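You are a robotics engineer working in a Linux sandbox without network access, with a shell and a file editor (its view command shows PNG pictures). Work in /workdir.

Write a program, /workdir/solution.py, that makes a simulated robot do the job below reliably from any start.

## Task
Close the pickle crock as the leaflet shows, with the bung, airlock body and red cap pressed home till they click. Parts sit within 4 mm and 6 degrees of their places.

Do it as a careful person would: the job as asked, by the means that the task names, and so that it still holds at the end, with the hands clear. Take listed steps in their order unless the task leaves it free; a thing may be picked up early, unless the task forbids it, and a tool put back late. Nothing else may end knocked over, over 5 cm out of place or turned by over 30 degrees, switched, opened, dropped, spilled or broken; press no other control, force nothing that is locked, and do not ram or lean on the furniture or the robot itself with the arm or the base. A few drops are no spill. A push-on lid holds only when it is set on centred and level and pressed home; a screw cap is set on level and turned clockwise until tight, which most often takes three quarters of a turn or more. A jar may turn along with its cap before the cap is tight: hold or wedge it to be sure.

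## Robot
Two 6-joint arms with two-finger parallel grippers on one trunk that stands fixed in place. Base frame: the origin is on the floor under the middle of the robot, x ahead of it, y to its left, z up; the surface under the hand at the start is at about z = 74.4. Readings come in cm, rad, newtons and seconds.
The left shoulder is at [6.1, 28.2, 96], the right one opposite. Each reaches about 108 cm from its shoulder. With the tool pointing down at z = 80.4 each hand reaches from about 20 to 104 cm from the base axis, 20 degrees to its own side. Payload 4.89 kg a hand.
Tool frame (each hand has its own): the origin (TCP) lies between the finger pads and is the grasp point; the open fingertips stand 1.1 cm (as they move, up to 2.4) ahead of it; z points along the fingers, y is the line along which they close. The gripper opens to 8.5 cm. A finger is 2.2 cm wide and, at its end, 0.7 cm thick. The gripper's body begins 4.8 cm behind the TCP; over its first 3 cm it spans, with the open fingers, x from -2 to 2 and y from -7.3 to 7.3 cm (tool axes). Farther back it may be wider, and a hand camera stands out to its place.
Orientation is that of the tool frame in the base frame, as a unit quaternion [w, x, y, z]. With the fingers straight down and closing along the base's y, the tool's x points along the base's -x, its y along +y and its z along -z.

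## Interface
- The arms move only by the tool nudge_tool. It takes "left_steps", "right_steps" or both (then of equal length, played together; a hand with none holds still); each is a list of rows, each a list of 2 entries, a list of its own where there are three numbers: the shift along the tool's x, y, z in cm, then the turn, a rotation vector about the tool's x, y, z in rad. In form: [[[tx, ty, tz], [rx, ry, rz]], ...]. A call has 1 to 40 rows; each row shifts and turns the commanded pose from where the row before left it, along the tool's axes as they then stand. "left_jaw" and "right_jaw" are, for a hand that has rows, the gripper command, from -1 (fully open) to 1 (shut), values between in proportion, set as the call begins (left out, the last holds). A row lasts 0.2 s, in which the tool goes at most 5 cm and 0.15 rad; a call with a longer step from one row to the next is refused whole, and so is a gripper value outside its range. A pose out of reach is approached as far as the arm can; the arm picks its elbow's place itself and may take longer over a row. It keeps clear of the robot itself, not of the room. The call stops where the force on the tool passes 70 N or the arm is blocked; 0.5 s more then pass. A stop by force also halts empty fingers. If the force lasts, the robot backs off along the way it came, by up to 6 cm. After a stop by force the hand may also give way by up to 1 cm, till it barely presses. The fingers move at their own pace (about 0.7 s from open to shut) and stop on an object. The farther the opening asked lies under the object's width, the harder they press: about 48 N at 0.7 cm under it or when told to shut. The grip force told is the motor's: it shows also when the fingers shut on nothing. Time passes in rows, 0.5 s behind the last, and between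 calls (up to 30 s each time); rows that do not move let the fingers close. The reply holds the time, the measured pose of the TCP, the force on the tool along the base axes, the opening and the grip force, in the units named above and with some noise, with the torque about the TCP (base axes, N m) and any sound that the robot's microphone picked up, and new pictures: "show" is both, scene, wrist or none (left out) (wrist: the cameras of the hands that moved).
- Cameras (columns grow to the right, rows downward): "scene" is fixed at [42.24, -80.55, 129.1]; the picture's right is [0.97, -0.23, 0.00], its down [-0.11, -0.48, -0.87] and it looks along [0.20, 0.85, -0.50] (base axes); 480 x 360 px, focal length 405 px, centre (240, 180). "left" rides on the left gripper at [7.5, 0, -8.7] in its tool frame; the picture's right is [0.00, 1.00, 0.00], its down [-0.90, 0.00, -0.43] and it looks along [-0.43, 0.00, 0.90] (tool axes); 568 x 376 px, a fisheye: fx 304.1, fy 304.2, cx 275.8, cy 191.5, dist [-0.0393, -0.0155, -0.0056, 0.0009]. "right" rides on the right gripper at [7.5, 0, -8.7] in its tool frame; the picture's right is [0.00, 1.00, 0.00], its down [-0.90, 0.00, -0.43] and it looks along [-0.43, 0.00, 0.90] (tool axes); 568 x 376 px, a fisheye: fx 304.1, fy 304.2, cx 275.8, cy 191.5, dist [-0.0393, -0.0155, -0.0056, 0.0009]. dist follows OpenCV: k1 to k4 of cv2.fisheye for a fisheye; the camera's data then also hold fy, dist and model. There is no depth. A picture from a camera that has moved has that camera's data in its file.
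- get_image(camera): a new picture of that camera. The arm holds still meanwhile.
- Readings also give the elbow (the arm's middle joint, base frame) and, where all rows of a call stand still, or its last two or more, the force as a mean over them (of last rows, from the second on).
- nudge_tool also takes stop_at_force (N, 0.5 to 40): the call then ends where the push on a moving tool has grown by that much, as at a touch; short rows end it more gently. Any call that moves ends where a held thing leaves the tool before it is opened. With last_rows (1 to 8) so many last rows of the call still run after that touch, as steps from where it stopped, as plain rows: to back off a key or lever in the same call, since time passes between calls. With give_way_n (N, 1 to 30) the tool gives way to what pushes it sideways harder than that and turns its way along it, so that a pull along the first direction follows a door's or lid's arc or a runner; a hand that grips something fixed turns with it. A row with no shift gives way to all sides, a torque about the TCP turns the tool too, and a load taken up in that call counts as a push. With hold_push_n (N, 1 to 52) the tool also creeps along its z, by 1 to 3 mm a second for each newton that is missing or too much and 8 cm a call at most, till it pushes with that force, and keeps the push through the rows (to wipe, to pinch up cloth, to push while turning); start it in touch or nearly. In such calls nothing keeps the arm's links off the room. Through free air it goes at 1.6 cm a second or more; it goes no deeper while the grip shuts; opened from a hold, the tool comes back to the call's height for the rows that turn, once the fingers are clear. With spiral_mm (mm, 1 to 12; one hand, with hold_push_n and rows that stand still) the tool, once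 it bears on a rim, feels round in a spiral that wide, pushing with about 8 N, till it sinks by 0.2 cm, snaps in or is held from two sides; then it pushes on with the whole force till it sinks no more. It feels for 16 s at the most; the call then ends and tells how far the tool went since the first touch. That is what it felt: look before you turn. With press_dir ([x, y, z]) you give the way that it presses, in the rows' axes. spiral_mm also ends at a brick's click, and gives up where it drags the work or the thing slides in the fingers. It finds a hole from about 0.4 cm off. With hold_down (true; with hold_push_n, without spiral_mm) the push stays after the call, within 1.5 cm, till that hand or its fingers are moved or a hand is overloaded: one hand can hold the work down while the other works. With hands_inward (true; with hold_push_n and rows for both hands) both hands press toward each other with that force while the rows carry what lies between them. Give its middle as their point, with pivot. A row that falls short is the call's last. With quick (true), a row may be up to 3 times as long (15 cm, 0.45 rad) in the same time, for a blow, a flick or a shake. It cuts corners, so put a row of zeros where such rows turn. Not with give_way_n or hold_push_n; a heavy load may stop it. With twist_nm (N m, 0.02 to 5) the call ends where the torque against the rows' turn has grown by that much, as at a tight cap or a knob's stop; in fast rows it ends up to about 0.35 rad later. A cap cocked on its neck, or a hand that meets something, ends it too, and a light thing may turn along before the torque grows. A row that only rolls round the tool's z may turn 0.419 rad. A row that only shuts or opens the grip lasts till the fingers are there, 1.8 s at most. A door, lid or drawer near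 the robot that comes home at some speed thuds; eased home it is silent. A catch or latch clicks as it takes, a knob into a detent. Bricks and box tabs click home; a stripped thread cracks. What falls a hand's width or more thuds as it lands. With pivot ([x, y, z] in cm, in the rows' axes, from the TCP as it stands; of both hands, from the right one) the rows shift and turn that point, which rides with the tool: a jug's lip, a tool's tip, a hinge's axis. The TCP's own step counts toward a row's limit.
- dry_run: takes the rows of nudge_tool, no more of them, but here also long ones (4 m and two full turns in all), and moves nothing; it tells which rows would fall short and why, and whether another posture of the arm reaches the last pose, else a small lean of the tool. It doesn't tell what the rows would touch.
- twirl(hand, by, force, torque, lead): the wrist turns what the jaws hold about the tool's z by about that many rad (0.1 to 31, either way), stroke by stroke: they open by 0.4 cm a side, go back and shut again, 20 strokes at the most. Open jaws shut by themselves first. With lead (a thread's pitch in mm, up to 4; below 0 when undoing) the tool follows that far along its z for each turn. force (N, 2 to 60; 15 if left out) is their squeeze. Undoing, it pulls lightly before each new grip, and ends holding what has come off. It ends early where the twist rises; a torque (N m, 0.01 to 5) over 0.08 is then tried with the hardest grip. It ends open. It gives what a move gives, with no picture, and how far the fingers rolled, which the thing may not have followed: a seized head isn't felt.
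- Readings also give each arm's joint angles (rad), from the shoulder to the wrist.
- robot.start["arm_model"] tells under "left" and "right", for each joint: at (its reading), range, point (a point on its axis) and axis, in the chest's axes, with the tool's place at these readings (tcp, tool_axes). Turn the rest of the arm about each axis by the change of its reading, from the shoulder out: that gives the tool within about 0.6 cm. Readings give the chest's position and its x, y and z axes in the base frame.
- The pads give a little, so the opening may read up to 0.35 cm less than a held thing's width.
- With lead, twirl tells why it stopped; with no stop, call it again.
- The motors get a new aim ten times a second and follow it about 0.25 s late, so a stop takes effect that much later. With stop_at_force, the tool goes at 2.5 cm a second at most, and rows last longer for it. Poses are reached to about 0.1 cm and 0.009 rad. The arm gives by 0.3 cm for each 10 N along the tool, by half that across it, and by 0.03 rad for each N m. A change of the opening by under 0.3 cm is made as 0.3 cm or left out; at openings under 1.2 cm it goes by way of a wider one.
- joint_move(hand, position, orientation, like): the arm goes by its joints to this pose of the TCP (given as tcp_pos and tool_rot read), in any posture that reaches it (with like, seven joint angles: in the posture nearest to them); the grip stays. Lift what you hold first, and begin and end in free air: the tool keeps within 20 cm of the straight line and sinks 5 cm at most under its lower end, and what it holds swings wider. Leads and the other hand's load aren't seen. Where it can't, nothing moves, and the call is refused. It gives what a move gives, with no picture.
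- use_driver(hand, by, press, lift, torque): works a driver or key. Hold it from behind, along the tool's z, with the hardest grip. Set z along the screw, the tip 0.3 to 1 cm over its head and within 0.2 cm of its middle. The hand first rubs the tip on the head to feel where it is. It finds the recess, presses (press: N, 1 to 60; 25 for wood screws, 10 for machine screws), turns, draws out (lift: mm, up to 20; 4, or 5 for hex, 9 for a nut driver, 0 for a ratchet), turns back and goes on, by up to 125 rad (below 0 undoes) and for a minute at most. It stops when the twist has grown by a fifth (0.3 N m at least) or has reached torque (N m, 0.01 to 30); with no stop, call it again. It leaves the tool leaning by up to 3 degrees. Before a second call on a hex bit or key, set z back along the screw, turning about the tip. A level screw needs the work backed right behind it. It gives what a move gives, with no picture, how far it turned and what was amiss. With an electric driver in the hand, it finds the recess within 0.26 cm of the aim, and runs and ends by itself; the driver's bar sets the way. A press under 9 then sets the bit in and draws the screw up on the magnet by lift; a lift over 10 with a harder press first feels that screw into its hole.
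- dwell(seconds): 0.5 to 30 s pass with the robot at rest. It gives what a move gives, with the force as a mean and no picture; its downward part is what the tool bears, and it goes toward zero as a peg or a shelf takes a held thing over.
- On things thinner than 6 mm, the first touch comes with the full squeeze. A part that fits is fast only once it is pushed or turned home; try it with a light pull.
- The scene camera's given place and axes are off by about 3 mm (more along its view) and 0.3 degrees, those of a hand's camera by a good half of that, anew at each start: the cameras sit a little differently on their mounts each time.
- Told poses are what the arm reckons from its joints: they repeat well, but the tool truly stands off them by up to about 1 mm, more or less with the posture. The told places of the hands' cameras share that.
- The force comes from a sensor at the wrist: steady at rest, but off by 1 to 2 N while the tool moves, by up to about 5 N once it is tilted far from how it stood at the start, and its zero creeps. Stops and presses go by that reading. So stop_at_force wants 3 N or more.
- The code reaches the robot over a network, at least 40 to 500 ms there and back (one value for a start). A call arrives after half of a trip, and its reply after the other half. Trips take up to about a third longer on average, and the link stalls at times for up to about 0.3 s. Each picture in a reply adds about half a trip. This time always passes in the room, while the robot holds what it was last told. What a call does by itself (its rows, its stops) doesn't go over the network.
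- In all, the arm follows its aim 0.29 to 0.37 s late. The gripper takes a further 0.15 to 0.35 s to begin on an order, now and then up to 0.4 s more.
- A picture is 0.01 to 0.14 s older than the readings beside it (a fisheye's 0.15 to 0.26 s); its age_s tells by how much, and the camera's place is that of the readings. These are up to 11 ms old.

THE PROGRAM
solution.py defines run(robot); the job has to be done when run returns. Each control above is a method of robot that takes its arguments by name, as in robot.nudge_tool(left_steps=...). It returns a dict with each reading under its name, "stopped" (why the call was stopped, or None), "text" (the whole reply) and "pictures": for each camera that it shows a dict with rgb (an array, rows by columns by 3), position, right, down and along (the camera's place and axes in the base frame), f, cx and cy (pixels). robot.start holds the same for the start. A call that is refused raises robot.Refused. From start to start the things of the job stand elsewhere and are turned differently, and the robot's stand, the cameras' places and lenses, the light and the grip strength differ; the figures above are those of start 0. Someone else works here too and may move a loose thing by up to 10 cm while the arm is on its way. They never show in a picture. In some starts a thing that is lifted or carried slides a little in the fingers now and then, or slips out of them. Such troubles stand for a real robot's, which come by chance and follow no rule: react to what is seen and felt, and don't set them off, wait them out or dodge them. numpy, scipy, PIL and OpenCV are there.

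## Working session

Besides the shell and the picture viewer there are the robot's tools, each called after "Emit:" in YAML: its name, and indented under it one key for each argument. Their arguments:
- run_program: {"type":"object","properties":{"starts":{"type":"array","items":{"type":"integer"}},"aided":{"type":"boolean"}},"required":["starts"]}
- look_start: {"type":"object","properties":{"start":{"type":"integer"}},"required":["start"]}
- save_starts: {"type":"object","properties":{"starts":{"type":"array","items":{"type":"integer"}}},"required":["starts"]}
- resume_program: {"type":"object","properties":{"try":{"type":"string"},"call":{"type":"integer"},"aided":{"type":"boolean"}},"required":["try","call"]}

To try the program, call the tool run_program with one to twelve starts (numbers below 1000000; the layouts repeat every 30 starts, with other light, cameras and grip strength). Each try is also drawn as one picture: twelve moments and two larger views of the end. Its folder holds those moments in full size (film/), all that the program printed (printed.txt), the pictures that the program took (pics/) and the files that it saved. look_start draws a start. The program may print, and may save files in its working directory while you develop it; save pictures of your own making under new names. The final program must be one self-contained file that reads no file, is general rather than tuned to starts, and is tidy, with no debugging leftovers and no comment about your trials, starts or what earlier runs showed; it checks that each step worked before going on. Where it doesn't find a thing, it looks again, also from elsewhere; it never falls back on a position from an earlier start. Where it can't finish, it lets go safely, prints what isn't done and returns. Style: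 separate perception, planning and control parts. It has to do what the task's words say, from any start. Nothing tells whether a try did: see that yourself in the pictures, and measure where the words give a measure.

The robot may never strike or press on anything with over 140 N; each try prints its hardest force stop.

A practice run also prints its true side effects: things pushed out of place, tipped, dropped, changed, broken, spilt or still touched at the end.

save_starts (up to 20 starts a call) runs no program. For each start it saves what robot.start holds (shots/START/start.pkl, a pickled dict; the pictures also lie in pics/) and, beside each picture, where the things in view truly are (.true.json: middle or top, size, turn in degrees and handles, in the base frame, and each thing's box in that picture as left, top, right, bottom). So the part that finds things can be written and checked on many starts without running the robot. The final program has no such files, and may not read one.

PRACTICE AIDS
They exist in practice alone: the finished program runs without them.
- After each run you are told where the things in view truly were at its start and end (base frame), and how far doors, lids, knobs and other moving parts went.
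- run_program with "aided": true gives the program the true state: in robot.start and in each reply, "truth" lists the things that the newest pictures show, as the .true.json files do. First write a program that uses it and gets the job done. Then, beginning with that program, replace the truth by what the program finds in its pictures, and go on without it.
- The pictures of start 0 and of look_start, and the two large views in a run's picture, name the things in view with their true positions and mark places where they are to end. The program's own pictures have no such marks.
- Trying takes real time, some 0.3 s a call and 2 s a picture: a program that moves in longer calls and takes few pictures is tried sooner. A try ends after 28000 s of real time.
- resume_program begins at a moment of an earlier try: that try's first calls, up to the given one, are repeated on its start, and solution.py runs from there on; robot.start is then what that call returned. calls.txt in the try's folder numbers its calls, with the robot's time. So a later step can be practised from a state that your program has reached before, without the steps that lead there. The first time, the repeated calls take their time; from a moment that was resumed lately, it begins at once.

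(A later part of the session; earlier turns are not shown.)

```bash
cd /workdir && cat src/d_plan.py
```

```text
# ======================================================================================
# Planning: the leaflet's steps, reach and clearance, grasps and routes
# ======================================================================================

@dataclass(frozen=True)
class Grip:
    """Where the pads take a part: its width there, the span along its axis, and how far off it."""
    width: float
    low: float
    high: float
    off_axis: float = 0.0
    squeeze: float = 0.8


GRIPS = {PLATE: Grip(1.56, 2.6, 4.7), WEIGHT: Grip(5.8, 0.7, 1.7), GASKET: Grip(1.15, 0.35, 0.9, off_axis=6.125),
         LID: Grip(4.2, 1.1, 2.9), BUNG: Grip(3.4, 1.45, 2.5, squeeze=0.5), BODY: Grip(3.5, 3.0, 6.2),
         FLOAT: Grip(2.2, 2.2, 3.2, squeeze=0.5), CAP: Grip(4.3, 0.35, 1.4)}


@dataclass(frozen=True)
class Step:
    """A step of the leaflet. The heights are those of the part's foot over the table."""
    name: str
    shape: Shape
    clear: float          # above all that is already in the crock
    entry: float          # where a badly aimed part would first catch
    release: float        # as far down as the fingers can take it
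    home: float           # where it ends
    most_tilt: float = 0  # how far the tool may lean from the vertical while setting it in
    snaps: bool = False


STEPS = (Step("brine plate", PLATE, 14.6, 13.0, 7.5, 7.5),
         Step("first weight", WEIGHT, 14.6, 12.5, 8.2, 7.9),
         Step("second weight", WEIGHT, 14.6, 12.5, 9.6, 9.6),
         Step("gasket", GASKET, 14.6, 14.6, 14.3, 13.0),
         Step("lid", LID, 14.6, 14.6, 13.9, 13.9, most_tilt=0.55),
         Step("bung", BUNG, 16.8, 16.8, 15.6, 15.6, snaps=True),
         Step("airlock body", BODY, 18.1, 18.1, 16.1, 16.1, most_tilt=1.25, snaps=True),
         Step("float", FLOAT, 23.3, 23.3, 21.2, 19.3),
         Step("red cap", CAP, 23.3, 23.3, 22.45, 22.45, snaps=True))

YAWS = np.radians(np.arange(-180, 180, 15))
HOVER = 5.5
PARKED_HAND = Shape("other hand", tubes=((0, 11.0, 0, 35.0),))


def parking(side):
    return Pose(np.array([36.0, 42.0 * SIDES[side], 110.0]), TOOL_DOWN)


def tool_rotation(yaw, tilt):
    """Fingers down, tilted toward the camera's side by tilt, then turned about the vertical."""
    return turn(UP * yaw) @ turn(Y * tilt) @ TOOL_DOWN


class Arm:
    """The kinematics of one arm in its elbow-up posture; the right arm is the left one mirrored."""

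    def __init__(self, start, side):
        model = start["arm_model"][side]
        self.mirror = np.array([1.0, SIDES[side], 1.0])
        joints = np.array(model["point"]) * self.mirror
        across = np.array(model["axis"][1]) * self.mirror * SIDES[side]
        self.base = joints[0] + np.array(start["chest position"]) * self.mirror
        self.offsets = (joints - joints[0]) @ across
        flat = joints - self.offsets[:, None] * across
        self.upper, self.fore = norm(flat[3] - flat[2]), norm(flat[4] - flat[3])
        to_tool = np.array(model["tcp"]) * self.mirror - joints[5]
        self.wrist = abs(to_tool @ (np.array(model["axis"][5]) * self.mirror))
        self.hand = np.sqrt(to_tool @ to_tool - self.wrist ** 2)
        self.limits = np.delete(np.array(model["range"]), 2, 0) + [0.08, -0.08]
        self.limits[2, 0], self.limits[4] = 0.25, (0.4, np.pi - 0.4)

    def solve(self, poses):
        """For tool poses: the joint angles, whether they are reached, and points along the links."""
        p, x, z = (np.array(vectors) * self.mirror for vectors in
                   zip(*((pose.p, pose.R[:, 0], pose.axis) for pose in poses)))
        wrist = p - self.hand * z - self.base
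        swing = (np.arctan2(wrist[:, 1], wrist[:, 0])
                 - np.arcsin(np.clip(self.offsets[5] / norm(wrist[:, :2]), -1, 1)))
        ahead = np.stack([np.cos(swing), np.sin(swing), 0 * swing], -1)
        across = np.cross(UP, ahead)
        link = unit(np.cross(z, across))
        knuckle = wrist - self.wrist * link
        out, up = (knuckle * ahead).sum(1), knuckle[:, 2]
        bend = np.arccos(np.clip((out ** 2 + up ** 2 - self.upper ** 2 - self.fore ** 2)
                                 / (2 * self.upper * self.fore), -1, 1))
        lift = np.arctan2(out, up) - np.arctan2(self.fore * np.sin(bend), self.upper + self.fore * np.cos(bend))
        pitch = np.arctan2(-link[:, 2], (link * ahead).sum(1))
        joints = np.stack([-swing, lift, bend, lift + bend - pitch, np.arccos(-(z * across).sum(1).clip(-1, 1)),
                           np.arctan2((x * np.cross(z, link)).sum(1), -(x * link).sum(1))], 1)
        reached = ((joints > self.limits[:, 0]) & (joints < self.limits[:, 1])).all(1) & (out > 8)
        elbow = self.upper * (np.sin(lift)[:, None] * ahead + np.cos(lift)[:, None] * UP)
        fore_end = knuckle - self.offsets[5] * across
        bars = ((elbow + self.offsets[1] * across, elbow, 3), (elbow, fore_end, 10),
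                (fore_end + 2 * across, knuckle, 5), (knuckle - 3 * link, wrist, 5), (wrist - 4 * z, wrist + 9 * z, 5))
        links = np.concatenate([np.linspace(*bar, axis=1) for bar in bars], 1)
        return joints, reached, (links + self.base) * self.mirror

    def rotation(self, joints):
        """The tool's axes at these joint angles."""
        ahead, pitch = heading(-joints[0]), joints[1] + joints[2] - joints[3]
        across, link = np.cross(UP, ahead), np.cos(pitch) * ahead - np.sin(pitch) * UP
        z = np.sin(joints[4]) * np.cross(across, link) - np.cos(joints[4]) * across
        x = np.sin(joints[5]) * np.cross(z, link) - np.cos(joints[5]) * link
        x, z = x * self.mirror, z * self.mirror
        return np.stack([x, np.cross(z, x), z], 1)

    def drawn_in(self, pose):
        """The pose, moved level toward the arm's base as far as is needed to reach it."""
        inward = unit(at_height(self.base * self.mirror - pose.p, 0))
        poses = [pose.shifted(inward * distance) for distance in range(40)]
        return poses[self.solve(poses)[1].argmax()]

    def leg(self, start, goal):
        """Poses along a straight line; the tool turns the way that the wrist's joints allow."""
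        joints = self.solve([start, goal])[0]
        change = abs(joints[1] - joints[0])
        swept = sum(norm(rotvec(self.rotation(a).T @ self.rotation(b)))
                    for a, b in zip(np.linspace(*joints, 7), np.linspace(*joints, 7)[1:]))
        count = int(max(norm(goal.p - start.p) / 2.0, swept / 0.06, change[5] / 0.07)) + 1
        return [Pose(p, self.rotation(q)) for p, q in zip(np.linspace(start.p, goal.p, count + 1)[1:-1],
                                                          np.linspace(*joints, count + 1)[1:-1])] + [goal]


PAD_BALLS = 12


def gripper_balls(opening):
    """Balls (x, y, z, radius) that cover the pads, the rest of the gripper and its camera."""
    tip, inner = fingertip(opening), opening / 2
    fingers = ((0.8, inner + 0.35, tip - 0.35, 0.4), (0.6, inner + 0.65, tip - 1.5, 0.65),
               (0.6, inner + 0.65, tip - 3.0, 0.7), (0.7, inner + 2.0, tip - 5.2, 1.1),
               (0.9, inner / 2 + 3.9, -6.0, 1.25), (0.9, 5.8, -8.2, 1.25), (0.0, 2.0, -7.0, 2.3))
    return np.array([(sx * x, sy * y, z, radius) for x, y, z, radius in fingers for sx in (1, -1) for sy in (1, -1)]
                    + [(0, 0, -12.5, 4.4), (-4.3, 0, -10.2, 2.5), (8.1, 0, -9.9, 2.3), (5.3, 0, -11.6, 1.2)])


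def distance_to(thing, points):
    """How far points lie outside a thing, taken as solid."""
    x, y, z = np.moveaxis(thing.pose.inward(points), -1, 0)
    if thing.shape is LEAFLET:
        before = (LEAFLET_RUN * z - LEAFLET_HEIGHT * x) / np.hypot(LEAFLET_RUN, LEAFLET_HEIGHT)
        outside = np.max([before, abs(y) - LEAFLET_HALF_WIDTH, z - LEAFLET_HEIGHT], 0)
        return np.minimum(outside, LEAFLET_DEPTH - x) - 0.4
    gaps = [np.stack([np.hypot(x, y) - outer, np.maximum(low - z, z - high)], -1)
            for _, outer, low, high in thing.shape.tubes]
    return np.min([norm(np.maximum(gap, 0)) + np.minimum(gap.max(-1), 0) for gap in gaps], 0)


def grasps(part):
    """Ways to take a resting part, in groups that leave it sitting alike in the hand."""
    grip, axis, floor = GRIPS[part.shape], part.pose.axis, part.hull()[:, 2].min()
    groups = []
    if np.sin(part.lean) < 0.3:
        low = grip.low if axis[2] > 0 else max(part.shape.height - grip.high, 0.4 * part.shape.height - 0.3)
        for tilt in np.radians([0, -10, -20, -30, -38, -45, 10, 20, 30, 38, 45]):
            for wall in (1, -1) if grip.off_axis else (0,):
                toward_corner = np.clip(1.5 * np.sin(tilt), -0.45, 0.45)
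                contact = np.array([-toward_corner, wall * grip.off_axis, fingertip(grip.width)])
                height = floor + low + (PAD_HALF_WIDTH - abs(toward_corner)) * abs(np.sin(tilt))
                rotations = [tool_rotation(yaw, tilt) for yaw in YAWS]
                groups.append([Pose(at_height(part.middle, height) - R @ contact, R) for R in rotations])
        return groups
    point = part.point(1.85 if part.shape is BUNG else 4.6 if part.shape is BODY else 0.6 * part.shape.height)
    for toward_foot in np.radians([45, 52, 38, 30, 20, 10, 0, -15, -30, -45]):
        depth = min(1.1, (point[2] - floor - 0.4 - PAD_HALF_WIDTH * abs(np.sin(toward_foot))) / np.cos(toward_foot))
        for way in (1, -1):
            R = tool_rotation(np.arctan2(way * axis[1], way * axis[0]), way * toward_foot)
            groups.append([Pose(point - R[:, 2] * (fingertip(grip.width) - depth), R)])
    return groups


def tool_for(held, target, yaw):
    """The tool pose, turned by yaw, that brings a part held so (in the tool frame) to the target."""
    axis = held.pose.axis
    slant = np.arctan2(axis[0], -axis[2])
    tilt = min(((slant + way * target.lean + np.pi) % (2 * np.pi) - np.pi for way in (1, -1)), key=abs)
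    R = tool_rotation(yaw, tilt)
    if target.lean < 0.3:
        R = turn(np.cross(R @ axis, target.pose.axis)) @ R
    return Pose(target.middle - R @ held.middle, R)


def in_tool(part, tool):
    return Thing(part.shape, tool.inverse().times(part.pose))


def in_base(held, tool):
    return Thing(held.shape, tool.times(held.pose))


def seat_of(step, scene):
    """Where a step's part belongs: centred on the part that guides it."""
    guides = [part for part in scene.fitted
              if part.shape is {WEIGHT: PLATE, BUNG: LID, BODY: BUNG, FLOAT: BODY, CAP: BODY}.get(step.shape)]
    guide = guides[0] if guides else scene.crock
    return upright(step.shape, guide.point(guide.shape.height), scene.table + step.home)


def sighting(step, seated):
    """The pose over the seat from which the camera sees the crock past the held part."""
    wide = step.shape in (PLATE, LID)
    back = -unit(at_height(seated.R[:, 0], 0)) * (2.5 if wide else 0)
    return seated.shifted(UP * (step.clear - step.home + (4.0 if wide else 2.0)) + back)


@dataclass(frozen=True, eq=False)
class Transfer:
    """Who takes a part and how; with a stopover it is set down there to be taken anew."""
    side: str
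    grasp: Pose
    stopover: Thing = None


class Planner:
    """Chooses hands, grasps and routes that are within reach and keep clear of things."""

    def __init__(self, start):
        self.arms = {side: Arm(start, side) for side in SIDES}
        self.scene = None

    def clearance(self, side, poses, opening, without=(), held=None, pads=True):
        """For each tool pose, the least gap between the arm and the scene; negative if out of reach."""
        _, reached, links = self.arms[side].solve(poses)
        gaps = np.full(len(poses), -9.0)
        if not reached.any():
            return gaps
        balls = gripper_balls(opening)[0 if pads else PAD_BALLS:]
        if held:
            balls = np.concatenate([balls, np.pad(held.hull(12), ((0, 0), (0, 1)), constant_values=0.15)])
        hand = np.array([pose.outward(balls[:, :3]) for pose, ok in zip(poses, reached) if ok])
        points = np.concatenate([hand, links[reached]], 1)
        radii = np.concatenate([balls[:, 3], np.full(links.shape[1], 4.8)])
        other = next(name for name in SIDES if name != side)
        things = self.scene.things(without) + [Thing(PARKED_HAND, Pose(parking(other).p - 3 * UP, np.eye(3)))]
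        leftmost = max(48, *(thing.middle[1] + 14 for thing in self.scene.things()))
        bulky = radii > 1
        bounds = [np.where(bulky, points[..., 2] - self.scene.table + 1, 99),
                  np.where(np.arange(len(radii)) < len(balls), leftmost + 6 - points[..., 1], 99)]
        gaps[reached] = (np.min([distance_to(thing, points) for thing in things] + bounds, 0) - radii).min(1)
        return gaps

    def awkwardness(self, side, poses, gaps):
        """A cost for tight gaps, a stretched elbow and a far-turned wrist; infinite where it can't be done."""
        joints = self.arms[side].solve(poses)[0]
        cost = (3 * ramp(gaps, 2.5, 0.3) ** 2 + ramp(joints[:, 2], 0.55, 0.25) + 0.08 * joints[:, 5] ** 2
                + ramp(abs(joints[:, 4] - np.pi / 2), 0.7, 1.2))
        return np.where(gaps > 0.3, cost, np.inf)

    def grasp_costs(self, side, part, poses):
        opening = GRIPS[part.shape].width + 1.6
        gaps = np.min([self.clearance(side, [pose.shifted(UP * rise) for pose in poses], opening, [part])
                       for rise in (0, HOVER / 2, HOVER)], 0)
        return self.awkwardness(side, poses, gaps) + [1.5 * angle_between(pose.axis, -UP) for pose in poses]

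    def seating_costs(self, side, step, held):
        """The cost of setting a held part in its seat, for each of YAWS."""
        poses = [tool_for(held, seat_of(step, self.scene), yaw) for yaw in YAWS]
        tilt = angle_between(poses[0].axis, -UP)
        opening = GRIPS[step.shape].width + 0.8
        above = [sighting(step, pose) for pose in poses]
        lowest = [pose.shifted(UP * (step.release - step.home)) for pose in poses]
        inside = self.scene.stack if step.release < CROCK.height - 1 else ()
        gaps = np.minimum(self.clearance(side, above, opening),
                          self.clearance(side, lowest, opening, inside, pads=False))
        return self.awkwardness(side, above, gaps) + 2.5 * tilt ** 2

    def stopover_costs(self, side, held, spot, without=()):
        """The cost of setting a held part down as the spot shows, for each of YAWS."""
        poses = [tool_for(held, spot, yaw) for yaw in YAWS]
        opening = GRIPS[held.shape].width + 1.6
        gaps = np.min([self.clearance(side, [pose.shifted(UP * rise) for pose in poses], opening, without)
                       for rise in (0, HOVER)], 0)
        return self.awkwardness(side, poses, gaps) + 2.5 * angle_between(poses[0].axis, -UP) ** 2

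    def options(self, part):
        """The best grasp of each group for each hand, as (cost, side, grasp), cheapest first."""
        found = []
        for side in SIDES:
            for poses in grasps(part):
                costs = self.grasp_costs(side, part, poses)
                if np.isfinite(costs.min()):
                    found.append((costs.min(), side, poses[costs.argmin()]))
        return sorted(found, key=lambda option: option[0])

    def direct(self, part, step, busy=None):
        """The cheapest way to take a part straight to its seat, or None."""
        best, least = None, np.inf
        for cost, side, grasp in self.options(part):
            held = in_tool(part, grasp)
            if cost < least and angle_between(held.pose.axis, -UP) < step.most_tilt + 0.02:
                cost += self.seating_costs(side, step, held).min() + 0.2 * (side != busy)
                if cost < least:
                    best, least = Transfer(side, grasp), cost
        return best

    def free_spots(self, part):
        """Places on the worktop with room for the part and the hand, the handiest first."""
        spots = self.scene.ground
        room = np.min([footprint_gap(thing, spots) - (7 if thing.shape in (CROCK, LEAFLET) else 0)
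                       for thing in self.scene.things([part])], 0) - max(part.shape.radius, part.shape.height / 2)
        reach = np.max([norm((spots - arm.base * arm.mirror)[:, :2]) for arm in self.arms.values()], 0)
        cost = norm(spots - part.middle) + 3 * np.maximum(reach - 82, 0) + 4 * np.maximum(6 - room, 0)
        chosen = []
        for spot in spots[room > 2][np.argsort(cost[room > 2])]:
            if all(norm(spot - earlier) > 6 for earlier in chosen):
                chosen.append(spot)
        return chosen[:8]

    def transfer(self, part, step, busy):
        """A direct transfer if there is one, else one that leaves the part handier than it lies now."""
        direct = self.direct(part, step, busy)
        if direct:
            return direct
        lean = np.pi / 2 if part.shape is BODY or part.lean > 2 else 0.0
        options = self.options(part)[:8]
        for place in self.free_spots(part):
            spot = upright(part.shape, place, 0).turned(turn(Y * lean)).resting(self.scene.table)
            costs = [cost + self.stopover_costs(side, in_tool(part, grasp), spot, [part]).min()
                     for cost, side, grasp in options]
            if costs and np.isfinite(min(costs)):
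                return Transfer(*options[int(np.argmin(costs))][1:], spot)
        return None

    def stopover_pose(self, side, step, held, spot, now):
        """The tool pose for setting a part down so that it can be taken well from there, or None."""
        poses = [tool_for(held, spot, yaw) for yaw in YAWS]
        costs = self.stopover_costs(side, held, spot) + [0.3 * norm(rotvec(pose.R @ now.R.T)) for pose in poses]
        ranked = [poses[k] for k in np.argsort(costs) if np.isfinite(costs[k])]
        if held.shape is BODY:
            ranked = (pose for pose in ranked if self.direct(in_base(held, pose), step))
        return next(iter(ranked), None)

    def viewpoints(self, point, distance, busy, avoid=()):
        """Hands and poses that look at a point from about a distance and not along the avoided views."""
        found = []
        for side in SIDES:
            settings = [(tool_rotation(yaw, tilt), abs(tilt), factor) for yaw in YAWS[::2]
                        for tilt in (0, -0.3, -0.55) for factor in (1, 1.3, 1.7)]
            sight = unit(np.array([-0.33, 0, 1]))
            poses = [Pose(point - R @ (CAMERA_MOUNT + sight * distance * factor), R) for R, _, factor in settings]
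            costs = self.awkwardness(side, poses, self.clearance(side, poses, FULL_OPENING) - 1)
            for pose, cost, (_, tilt, factor) in zip(poses, costs, settings):
                eye = pose.outward(CAMERA_MOUNT)
                if np.isfinite(cost):
                    cost += 5 * hides(self.scene.crock, point + UP + grid(3, 3), eye).mean()
                    cost += sum(3 * ramp(angle_between(eye - point, view.camera.p - point), 0.45, 0) for view in avoid)
                    found.append((cost + tilt + 2 * factor + 0.8 * (side != busy), side, pose))
        return [option[1:] for option in sorted(found, key=lambda option: option[0])]

    def route(self, side, start, goal, opening, held=None, without=()):
        """Closely spaced poses from start to goal: up, across and down, as low as is safe; or None."""
        arm = self.arms[side]
        ends = self.clearance(side, [start, goal], opening, without, held)
        lowest = max(start.p[2], goal.p[2])
        home = at_height(arm.base * arm.mirror + 45 * X - 14 * SIDES[side] * Y, 0)
        for margin in (2.0, 0.6):
            for detour in (0, 0.4, 0.8):
                for height in [lowest, *np.arange(lowest + 3, self.scene.table + 42, 3)]:
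                    over = [arm.drawn_in(Pose(at_height(pose.p, height), pose.R)) for pose in (start, goal)]
                    if detour:
                        via = (1 - detour) * (over[0].p + over[1].p) / 2 + detour * (home + UP * height)
                        over[1:1] = [Pose(via, start.R), Pose(via, goal.R)]
                    corners = [start, *over, goal]
                    poses = [pose for a, b in zip(corners, corners[1:]) for pose in arm.leg(a, b)]
                    places = np.array([pose.p for pose in poses])
                    needed = np.min([end - 0.15 + 0.1 * np.maximum(norm((places - pose.p)[:, :2]) - 1, 0)
                                     for end, pose in zip(ends, (start, goal))], 0).clip(-1, margin)
                    rolls = arm.solve([start, *poses])[0][:, 5]
                    if abs(np.diff(rolls)).max() < 1 and (
                            self.clearance(side, poses, opening, without, held) > needed)[1:].all():
                        return poses
        return None
```

```bash
cd /workdir && cat dev/lib.py && cat dev/base.py && cat dev/p5.py && cat dev/p6.py && cat dev/lst.py dev/mont.py dev/t1.py && cat runs/007_start0/printed.txt | cut -c1-220 | tail -80
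```

```text
import glob,pickle,sys,json,time,types
import numpy as np
src=''.join(open(f).read() for f in sorted(glob.glob('/workdir/src/*.py')))
open('/workdir/dev/sol.py','w').write(src)
from sol import *
import sol
from mont import mont
np.set_printoptions(suppress=True,precision=3,linewidth=170)
def q2R(q): return Rotation.from_quat([q[1],q[2],q[3],q[0]]).as_matrix()
TOLD={'left':np.array([7.409,.028,-8.643]),'right':np.array([7.659,.072,-8.795])}
NAMES={'pickle crock':CROCK,'brine plate':PLATE,'crock weight':WEIGHT,'crock gasket':GASKET,'crock lid':LID,'airlock float':FLOAT,'rubber bung':BUNG,'airlock body':BODY,'airlock cap':CAP,'airlock holder':HOLDER}
def mkview(pic,h,mount,w=8.5):
    tool=told_camera(pic).times(Pose(TOLD[h],CAMERA_AXES.T).inverse())
    return View(pic,tool.times(mount),tool,w)
def tthing(t):
    sh=NAMES[t['name']]; R=turn(UP*np.radians(t['yaw']))@turn(X*np.radians(-t['tilt'])) if t['tilt']>20 else np.eye(3)
    return Thing(sh,Pose(np.array(t['centre'])-R[:,2]*sh.height/2,R))
def tablez(T): return np.mean([t['centre'][2]-t['size'][2]/2 for t in T if t['tilt']==0 and t['name'] in NAMES and t['foot_top_z'][0]<76])
def draw(view,things,blockers=(),s=1,im=None,col=(0,255,255),crop=None):
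    if im is None: im=cv2.resize(view.picture['rgb'][...,::-1],None,fx=s,fy=s,interpolation=cv2.INTER_CUBIC)
    for t in things:
        for p in view.project(outline(t,view,blockers)[0]): cv2.circle(im,tuple((((p+.5)*s-.5)*16).astype(int).tolist()),12 if s>1.5 else 6,col,-1,cv2.LINE_AA,4)
    if crop is not None:
        c=view.project(things[0].middle)*s; im=cv2.getRectSubPix(im,(crop,crop),tuple(c.tolist()))
    return im
def survey(d):
    v=pickle.load(open(d+'/views.pkl','rb')); V=[]
    for h in SIDES:
        m=find_mount([r['pictures'][h] for r in v]); V+=[mkview(r['pictures'][h],h,m) for r in v]
    T={(t['name'],round(t['centre'][0]/3),round(t['centre'][1]/3)):t for r in v for t in r['truth']}
    return V,list(T.values())
import numpy as np, cv2, pickle, json
from scipy.spatial.transform import Rotation as Rot
DOWN=np.array([[-1,0,0],[0,1,0],[0,0,-1.]])
def Rz(a): return Rot.from_rotvec([0,0,a]).as_matrix()
def Ry(a): return Rot.from_rotvec([0,a,0]).as_matrix()
def Rx(a): return Rot.from_rotvec([a,0,0]).as_matrix()
def q2R(q): return Rot.from_quat([q[1],q[2],q[3],q[0]]).as_matrix()
CAMP=np.array([7.5,0,-8.7]); CAMA=np.array([-.43,0,.903])
class Arm:
    def __init__(s,robot,side):
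        s.r=robot; s.side=side; s.upd(robot.start); s.cp=s.p.copy(); s.cR=s.R.copy()
    def upd(s,rep):
        s.rep=rep; k=s.side+'_'
        s.p=np.array(rep[k+'tcp_pos']); s.R=q2R(rep[k+'tool_rot']); s.F=np.array(rep[k+'force']); s.w=rep[k+'grip_width']; s.T=np.array(rep[k+'wrist_torque']); s.q=rep[k+'joint angles']
    def rows(s,p,R,step=4.5,turn=.14):
        p=np.array(p,float); rv=Rot.from_matrix(s.cR.T@R).as_rotvec()
        n=max(1,int(np.ceil(max(np.linalg.norm(p-s.cp)/step,np.linalg.norm(rv)/turn))))
        rows=[];Rc=s.cR
        for i in range(n):
            rows.append([(Rc.T@(p-s.cp)/n).tolist(),(rv/n).tolist()]); Rc=Rc@Rot.from_rotvec(rv/n).as_matrix()
        return rows
    def call(s,rows,jaw=None,**kw):
        a={s.side+'_steps':rows}
        if jaw is not None: a[s.side+'_jaw']=float(np.clip(1-2*jaw/8.5,-1,1))
        rep=s.r.nudge_tool(**a,**kw); s.upd(rep)
        extra=[l[:75] for l in rep['text'].split('\n') if not l.startswith(('left_','right_','chest','time','left joints','right joints'))]
        if kw or extra or jaw is not None or np.linalg.norm(s.F)>4: print(s.side[0],rep['time'],'p',s.p,'e',(s.p-s.cp).round(2),Rot.from_matrix(s.R@s.cR.T).as_rotvec().round(3),'F',s.F,'T',s.T,'w',s.w,rep[s.side+'_grip_force'],extra or '')
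        return rep
    def go(s,p,R=None,step=4.5,turn=.14,sync=True,**kw):
        R=s.cR if R is None else R
        if sync: s.cp=s.p.copy(); s.cR=s.R.copy()
        rows=s.rows(p,R,step,turn); s.cp=np.array(p,float); s.cR=R
        while len(rows)>40:
            s.call(rows[:40],**{k:v for k,v in kw.items() if k!='show'}); rows=rows[40:]
        return s.call(rows,**kw)
    def still(s,n=1,**kw): return s.call([[[0,0,0],[0,0,0]]]*n,**kw)
    def view(s,target,dist,R):
        s.go(np.array(target)-R@(CAMA*dist+CAMP),R); return s.pic()
    def pic(s):
        return s.r.get_image(camera=s.side)

def tip(w): return 2.4-5.7+np.sqrt(5.7**2-(w/2-.65)**2)
def tr(A,name):
    r=[t for t in A.rep['truth'] if t['name']==name]
    print('   TRUE',name,[(t['centre'],t['tilt'],t['foot_top_z']) for t in r]); return r
def run(robot):
    L=Arm(robot,'left');R=Arm(robot,'right');A=R
    z0=74.42; C=np.array([63.65,4.4]); out=[]
    def snap(tag):
        A.still(1,show='wrist'); out.append((tag,A.rep))
    a=np.radians(128); e=np.array([np.cos(a),np.sin(a),0]); al=np.radians(45)
    Rg=Rz(a-np.pi)@Ry(al)@DOWN; g=np.array([52.7,-16.5,z0+1.75])-1.0*e; d=tip(3.5)-.95
    p=g-Rg[:,2]*d
    A.go([*p[:2],z0+27],Rg,jaw=5.5); A.go(p+[0,0,4]); A.go(p); A.still(1,jaw=0); snap('grip')
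    A.go([*p[:2],z0+25]); tr(A,'airlock body')
    R2=Ry(al-np.pi/2)@DOWN
    at=lambda h:np.array([*C,z0+h+4.6])-R2[:,2]*d
    A.go(at(21),R2); A.go(at(18.7),R2);A.go(at(18.7),R2); snap('hover'); tr(A,'airlock body')
    A.go(at(15),R2,step=.3,stop_at_force=5); print(A.p[2]-at(0)[2]); snap('touch'); tr(A,'airlock body')
    for f in (8,15,30,45):
        A.still(6,hold_push_n=f,press_dir=(R2.T@[0,0,-1]).tolist()); print(A.p[2]-at(0)[2]); tr(A,'airlock body')
        if 'heard' in A.rep['text']: print({k:v for k,v in A.rep.items() if not k.startswith(('left','right','chest','text','truth'))}); break
    A.still(1,jaw=5.5); A.go(A.p-R2[:,2]*5+[0,0,2]); A.go([*C,z0+29],DOWN); snap('after'); tr(A,'airlock body')
    def pp(A,name,xy,w,h,seat,hover,press=None,rel=.8):
        print('==',name)
        Rg=DOWN; xy=np.array(xy[:2]); dz=h+tip(w)
        A.go([*xy,z0+29],Rg,jaw=w+2); A.go([*xy,z0+dz+3]); A.go([*xy,z0+dz]); A.still(1,jaw=w-.3)
        A.go([*xy,z0+30]);c=C
        A.go([*c,z0+30],Rg); A.go([*c,z0+hover+dz],Rg); A.go([*c,z0+hover+dz],Rg); snap(name); tr(A,name)
        A.go([*c,z0+seat+dz],step=.4,stop_at_force=5); print('  bottom at',A.p[2]-dz-z0); tr(A,name)
        if press:
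            A.still(1,jaw=0)
            for f in press:
                A.still(8,hold_push_n=f); print('  bottom at',A.p[2]-dz-z0);tr(A,name)
                if 'heard' in A.rep['text']: break
        A.still(1,jaw=w+rel); A.go([*c,z0+29]); snap(name); tr(A,name)
    pp(R,'airlock float',[91.5,-20.3],2.2,2.4,17,24)
    pp(R,'airlock cap',[64.7,-33],4.3,.3,20,24,press=(10,25,45))
    pickle.dump(out,open('views.pkl','wb'))
def run(robot):
    L=Arm(robot,'left');R=Arm(robot,'right'); out=[robot.start]
    for x,y in ((72,42),(72,14),(46,14),(46,42)):
        rows={}
        n=int(np.ceil(max(np.linalg.norm(np.array([x,y*s,108])-A.p) for A,s in((L,1),(R,-1)))/4.5))
        for A,s in((L,1),(R,-1)):
            rows[A.side+'_steps']=[[(A.R.T@(np.array([x,y*s,108])-A.p)/n).tolist(),[0,0,0]]]*n+[[[0,0,0],[0,0,0]]]*2
        rep=robot.nudge_tool(**rows,show='wrist' if (x,y)!=(46,42) else 'both'); L.upd(rep);R.upd(rep); out.append(rep)
    pickle.dump(out,open('views.pkl','wb'))
import json,pickle,glob
def truth(s):
    d={}
    for c in ['scene','left','right']:
        for t in json.load(open(f'/workdir/shots/{s}/pics/000_{c}.true.json'))['things']:
            d.setdefault((t['name'],tuple(t['centre'])),dict(t,cams=''))['cams']+=c[0]
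    return list(d.values())
if __name__=='__main__':
  for s in range(32):
    st=pickle.load(open(f'/workdir/shots/{s}/start.pkl','rb'))
    print('==',s,st['left_tcp_pos'],st['right_tcp_pos'],st['pictures']['scene']['position'],st['chest position'])
    for t in sorted(truth(s),key=lambda t:t['name']):
        print('  ',t['name'],t['centre'],t['size'],t['yaw'],t['tilt'],t['foot_top_z'],t['cams'],{k:v for k,v in t.items() if k not in('name','centre','size','yaw','tilt','foot_top_z','box','cams')} or '')
import sys,cv2,numpy as np
def mont(ims,cols,out='/workdir/pics/m.png',scale=1):
    ims=[cv2.imread(i) if isinstance(i,str) else i for i in ims]
    if scale!=1: ims=[cv2.resize(i,None,fx=scale,fy=scale,interpolation=cv2.INTER_CUBIC if scale>1 else cv2.INTER_AREA) for i in ims]
    h=max(i.shape[0] for i in ims);w=max(i.shape[1] for i in ims)
    W=np.zeros((h*((len(ims)+cols-1)//cols),w*cols,3),np.uint8)
    for k,i in enumerate(ims): W[h*(k//cols):h*(k//cols)+i.shape[0],w*(k%cols):w*(k%cols)+i.shape[1]]=i
    cv2.imwrite(out,W)
if __name__=='__main__': mont(sys.argv[3:],int(sys.argv[1]),scale=float(sys.argv[2]))
from lib import *
ims=[]
for d in sorted(glob.glob('/workdir/runs/008*'))[int(sys.argv[1])::2]:
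    V,T=survey(d); z=tablez(T); things=[tthing(t) for t in T if t['name'] in NAMES]
    t0=time.time();c=TableMap(V,TABLE_GUESS).find_crock();t1=time.time()
    M=TableMap(V,c.pose.p[2],[c]); lf=M.find_leaflet(); found=[c,lf]
    s=f'{d[-2:]} dz {c.pose.p[2]-z:.2f} leaf {lf.pose.outward(X*9.65)[:2].round(1)} {np.degrees(rotvec(lf.pose.R)[2]):.0f} {edge_score(lf,V,[c]):.2f} '+str([(t['centre'][:2],t['yaw']+90) for t in T if 'leaf' in t['name']])+'\n  '
    for sh in (GASKET,LID,PLATE,WEIGHT,WEIGHT,HOLDER,CAP,FLOAT,BUNG,BODY):
        cands=M.candidates(sh,found)
        f=M.find(sh,found) if sh is not HOLDER else M.find_holder(found)
        if f is None: s+=f' {sh.name} NONE';continue
        found.append(f); tt=min([t for t in things if t.shape is sh],key=lambda t:norm(t.middle-f.middle),default=f)
        if sh in(BODY,HOLDER,BUNG,LID) or norm(tt.middle-f.middle)>.4 or f.lean>.1: s+=f' {sh.name[-4:]} {norm(tt.middle-f.middle):.1f}'+(f'/{np.degrees(angle_between(tt.pose.axis,f.pose.axis)):.0f}d' if f.lean>.1 else '')+'('+','.join(f'{r*100:.0f}' for p,r in cands)+')'
    print(s,f'{t1-t0:.1f} {time.time()-t1:.1f}')
r 145.8 p [ 53.92 -17.99 101.5 ] e [0.02 0.05 0.08] [ 0.001 -0.003 -0.001] F [0.4 0.1 0.3] T [0.03 0.04 0.05] w 5.47 0.1 
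r 151.0 p [ 53.87 -18.02  77.11] e [-0.03  0.02 -0.01] [-0.003 -0.    -0.002] F [ 0.3 -0.1  0. ] T [0.08 0.03 0.09] w 3.4 47.6 
r 152.1 p [ 53.86 -18.02  77.11] e [-0.04  0.02 -0.01] [-0.003 -0.    -0.002] F [0.4 0.  0.2] T [0.05 0.02 0.1 ] w 3.4 47.7 
   TRUE airlock body [([52.7, -16.6, 98.5], 90, [96.3, 100.6])]
r 160.7 p [62.73  4.41 98.66] e [ 0.03  0.01 -0.01] [-0.003 -0.     0.007] F [ 0.3 -0.4 -0.4] T [0.07 0.07 0.  ] w 3.4 47.5 
   TRUE airlock body [([63.7, 4.4, 96.8], 1, [93.1, 100.4])]
r 163.8 p [62.73  4.42 96.16] e [0.03 0.02 1.19] [-0.004 -0.    -0.002] F [ 0.7 -0.3  0.8] T [0.08 0.05 0.02] w 3.4 47.6 ['stopped in row 12 (right hand): the force on the tool changed by as much as']
16.190459833385788
r 164.9 p [62.73  4.42 96.16] e [0.03 0.02 1.19] [-0.004 -0.    -0.002] F [ 0.4 -0.7  0.2] T [0.08 0.04 0.03] w 3.4 47.9 
   TRUE airlock body [([63.7, 4.4, 94.3], 1, [90.6, 97.9])]
r 167.1 p [62.7   4.43 96.14] e [-0.    0.03  1.17] [-0.001 -0.007 -0.003] F [ 0.5 -0.7  7.4] T [0.11 0.   0.03] w 3.4 48.0 
16.17045983338579
   TRUE airlock body [([63.7, 4.4, 94.2], 0, [90.6, 97.9])]
r 169.1 p [62.67  4.44 96.12] e [-0.03  0.04  1.15] [-0.    -0.011 -0.004] F [-0.2 -1.  14.5] T [ 0.07 -0.04  0.02] w 3.4 47.7 
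16.150459833385796
   TRUE airlock body [([63.7, 4.4, 94.2], 1, [90.6, 97.9])]
r 171.1 p [62.64  4.41 96.  ] e [-0.06  0.01  1.03] [ 0.002 -0.016 -0.006] F [-1.4 -2.3 30.2] T [0.08 0.18 0.06] w 3.4 48.3 ['heard: snap']
16.03045983338579
   TRUE airlock body [([63.6, 4.4, 94.1], 0, [90.5, 97.7])]
{'stopped': None, 'time': 171.1, 'heard': 'snap', 'pictures': {}}
r 173.4 p [62.67  4.4  96.01] e [-0.03  0.    1.04] [ 0.004 -0.009 -0.005] F [ 0.4 -0.7 -0.3] T [0.11 0.06 0.03] w 5.47 0.0 
r 177.8 p [ 63.68   4.41 103.48] e [0.03 0.01 0.06] [ 0.002  0.002 -0.006] F [-0.5  0.1  0. ] T [-0.01 -0.06  0.  ] w 5.47 0.1 
   TRUE airlock body [([63.7, 4.4, 94.1], 0, [90.5, 97.7])]
== airlock float
r 180.5 p [ 89.18 -18.27 103.32] e [-2.32  2.03 -0.1 ] [ 0.004 -0.002  0.004] F [ 0.  -0.2  0. ] T [0.02 0.04 0.  ] w 4.16 0.1 ['right hand out of reach, approached as far as the arm can: row 9 (row 9: jo']
r 185.0 p [ 91.46 -20.3   79.19] e [-0.04  0.   -0.01] [ 0.    -0.004 -0.006] F [-0.3 -0.2  0. ] T [ 0.01 -0.04  0.02] w 2.2 18.0 
r 186.9 p [ 91.49 -20.25  98.5 ] e [-0.01  0.05 -5.92] [-0.002  0.     0.   ] F [-0.3 -0.5  0. ] T [ 0.06 -0.04 -0.01] w 2.2 18.9 ['right hand out of reach, approached as far as the arm can: row 5 (row 5: jo']
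r 192.8 p [ 63.67   4.38 103.19] e [ 0.02 -0.02 -0.01] [-0.002  0.002  0.   ] F [ 0.  -0.2  0. ] T [0.03 0.   0.03] w 2.2 17.8 
   TRUE airlock float [([63.7, 4.3, 100.0], 0, [98.4, 101.6])]
r 195.6 p [ 63.71   4.44 100.11] e [0.06 0.04 3.91] [ 0.002 -0.006  0.   ] F [-0.5  0.   1.1] T [-0.01 -0.06  0.01] w 2.2 17.9 ['stopped in row 10 (right hand): the force on the tool changed by as much as']
  bottom at 20.90779092253726
   TRUE airlock float [([63.8, 4.4, 96.9], 0, [95.3, 98.5])]
r 197.0 p [ 63.71   4.44 100.11] e [0.06 0.04 3.91] [ 0.002 -0.006  0.   ] F [-0.3 -0.3  0.2] T [ 0.04 -0.04  0.  ] w 3.04 0.1 
r 199.1 p [ 63.6    4.38 103.37] e [-0.05 -0.02 -0.05] [0.006 0.    0.   ] F [-0.5 -0.1 -0.1] T [ 0.01 -0.05  0.  ] w 3.04 0.0 
   TRUE airlock float [([63.8, 4.4, 95.3], 0, [93.7, 96.9])]
== airlock cap
r 201.9 p [ 64.69 -33.02 103.63] e [-0.01 -0.02  0.21] [0.002 0.002 0.002] F [ 0.1  0.4 -0.1] T [-0.05  0.04 -0.02] w 6.32 0.1 
r 206.8 p [ 64.77 -33.02  76.94] e [ 0.07 -0.02  0.02] [-0.002 -0.002 -0.006] F [-0.5 -0.2  0.1] T [ 0.02 -0.07  0.01] w 4.28 16.5 
r 214.8 p [ 63.71   4.34 100.9 ] e [ 0.06 -0.06 -0.02] [0.    0.002 0.002] F [-0.3  0.1  0. ] T [ 0.01 -0.04  0.03] w 4.28 16.4 
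   TRUE airlock cap [([63.6, 4.3, 99.1], 0, [98.4, 99.8])]
r 216.8 p [63.66  4.45 99.52] e [0.01 0.05 2.6 ] [-0.004 -0.008 -0.008] F [-0.1 -0.2  1.1] T [ 0.03 -0.04  0.01] w 4.28 16.6 ['stopped in row 6 (right hand): the force on the tool changed by as much as ']
  bottom at 22.600909166052986
   TRUE airlock cap [([63.6, 4.4, 97.7], 0, [97.0, 98.4])]
r 218.2 p [63.66  4.45 99.53] e [0.01 0.05 2.61] [-0.004 -0.008 -0.008] F [-0.1 -0.2  0.4] T [ 0.03 -0.01  0.02] w 4.28 45.7 
r 220.6 p [63.67  4.47 99.51] e [0.02 0.07 2.59] [-0.002 -0.012 -0.008] F [ 0.4 -1.5 11.5] T [-0.01  0.01  0.01] w 4.28 45.5 
  bottom at 22.590909166052995
   TRUE airlock cap [([63.6, 4.4, 97.7], 0, [96.9, 98.4])]
r 223.1 p [63.68  4.42 99.39] e [0.03 0.02 2.47] [-0.004 -0.016 -0.008] F [-1.1 -2.9 25. ] T [-0.11  0.11  0.02] w 4.28 45.8 ['heard: snap']
  bottom at 22.47090916605299
   TRUE airlock cap [([63.6, 4.4, 97.6], 0, [96.8, 98.3])]
r 225.3 p [63.68  4.41 99.4 ] e [0.03 0.01 2.48] [-0.004 -0.014 -0.008] F [-0.1 -0.1  0.2] T [0.04 0.   0.01] w 5.11 0.0 
r 227.5 p [ 63.64   4.43 102.13] e [-0.01  0.03 -1.29] [0.002 0.012 0.004] F [-0.4 -0.3 -0.4] T [ 0.05 -0.06  0.  ] w 5.11 0.1 
   TRUE airlock cap [([63.7, 4.4, 97.6], 0, [96.9, 98.3])]
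```

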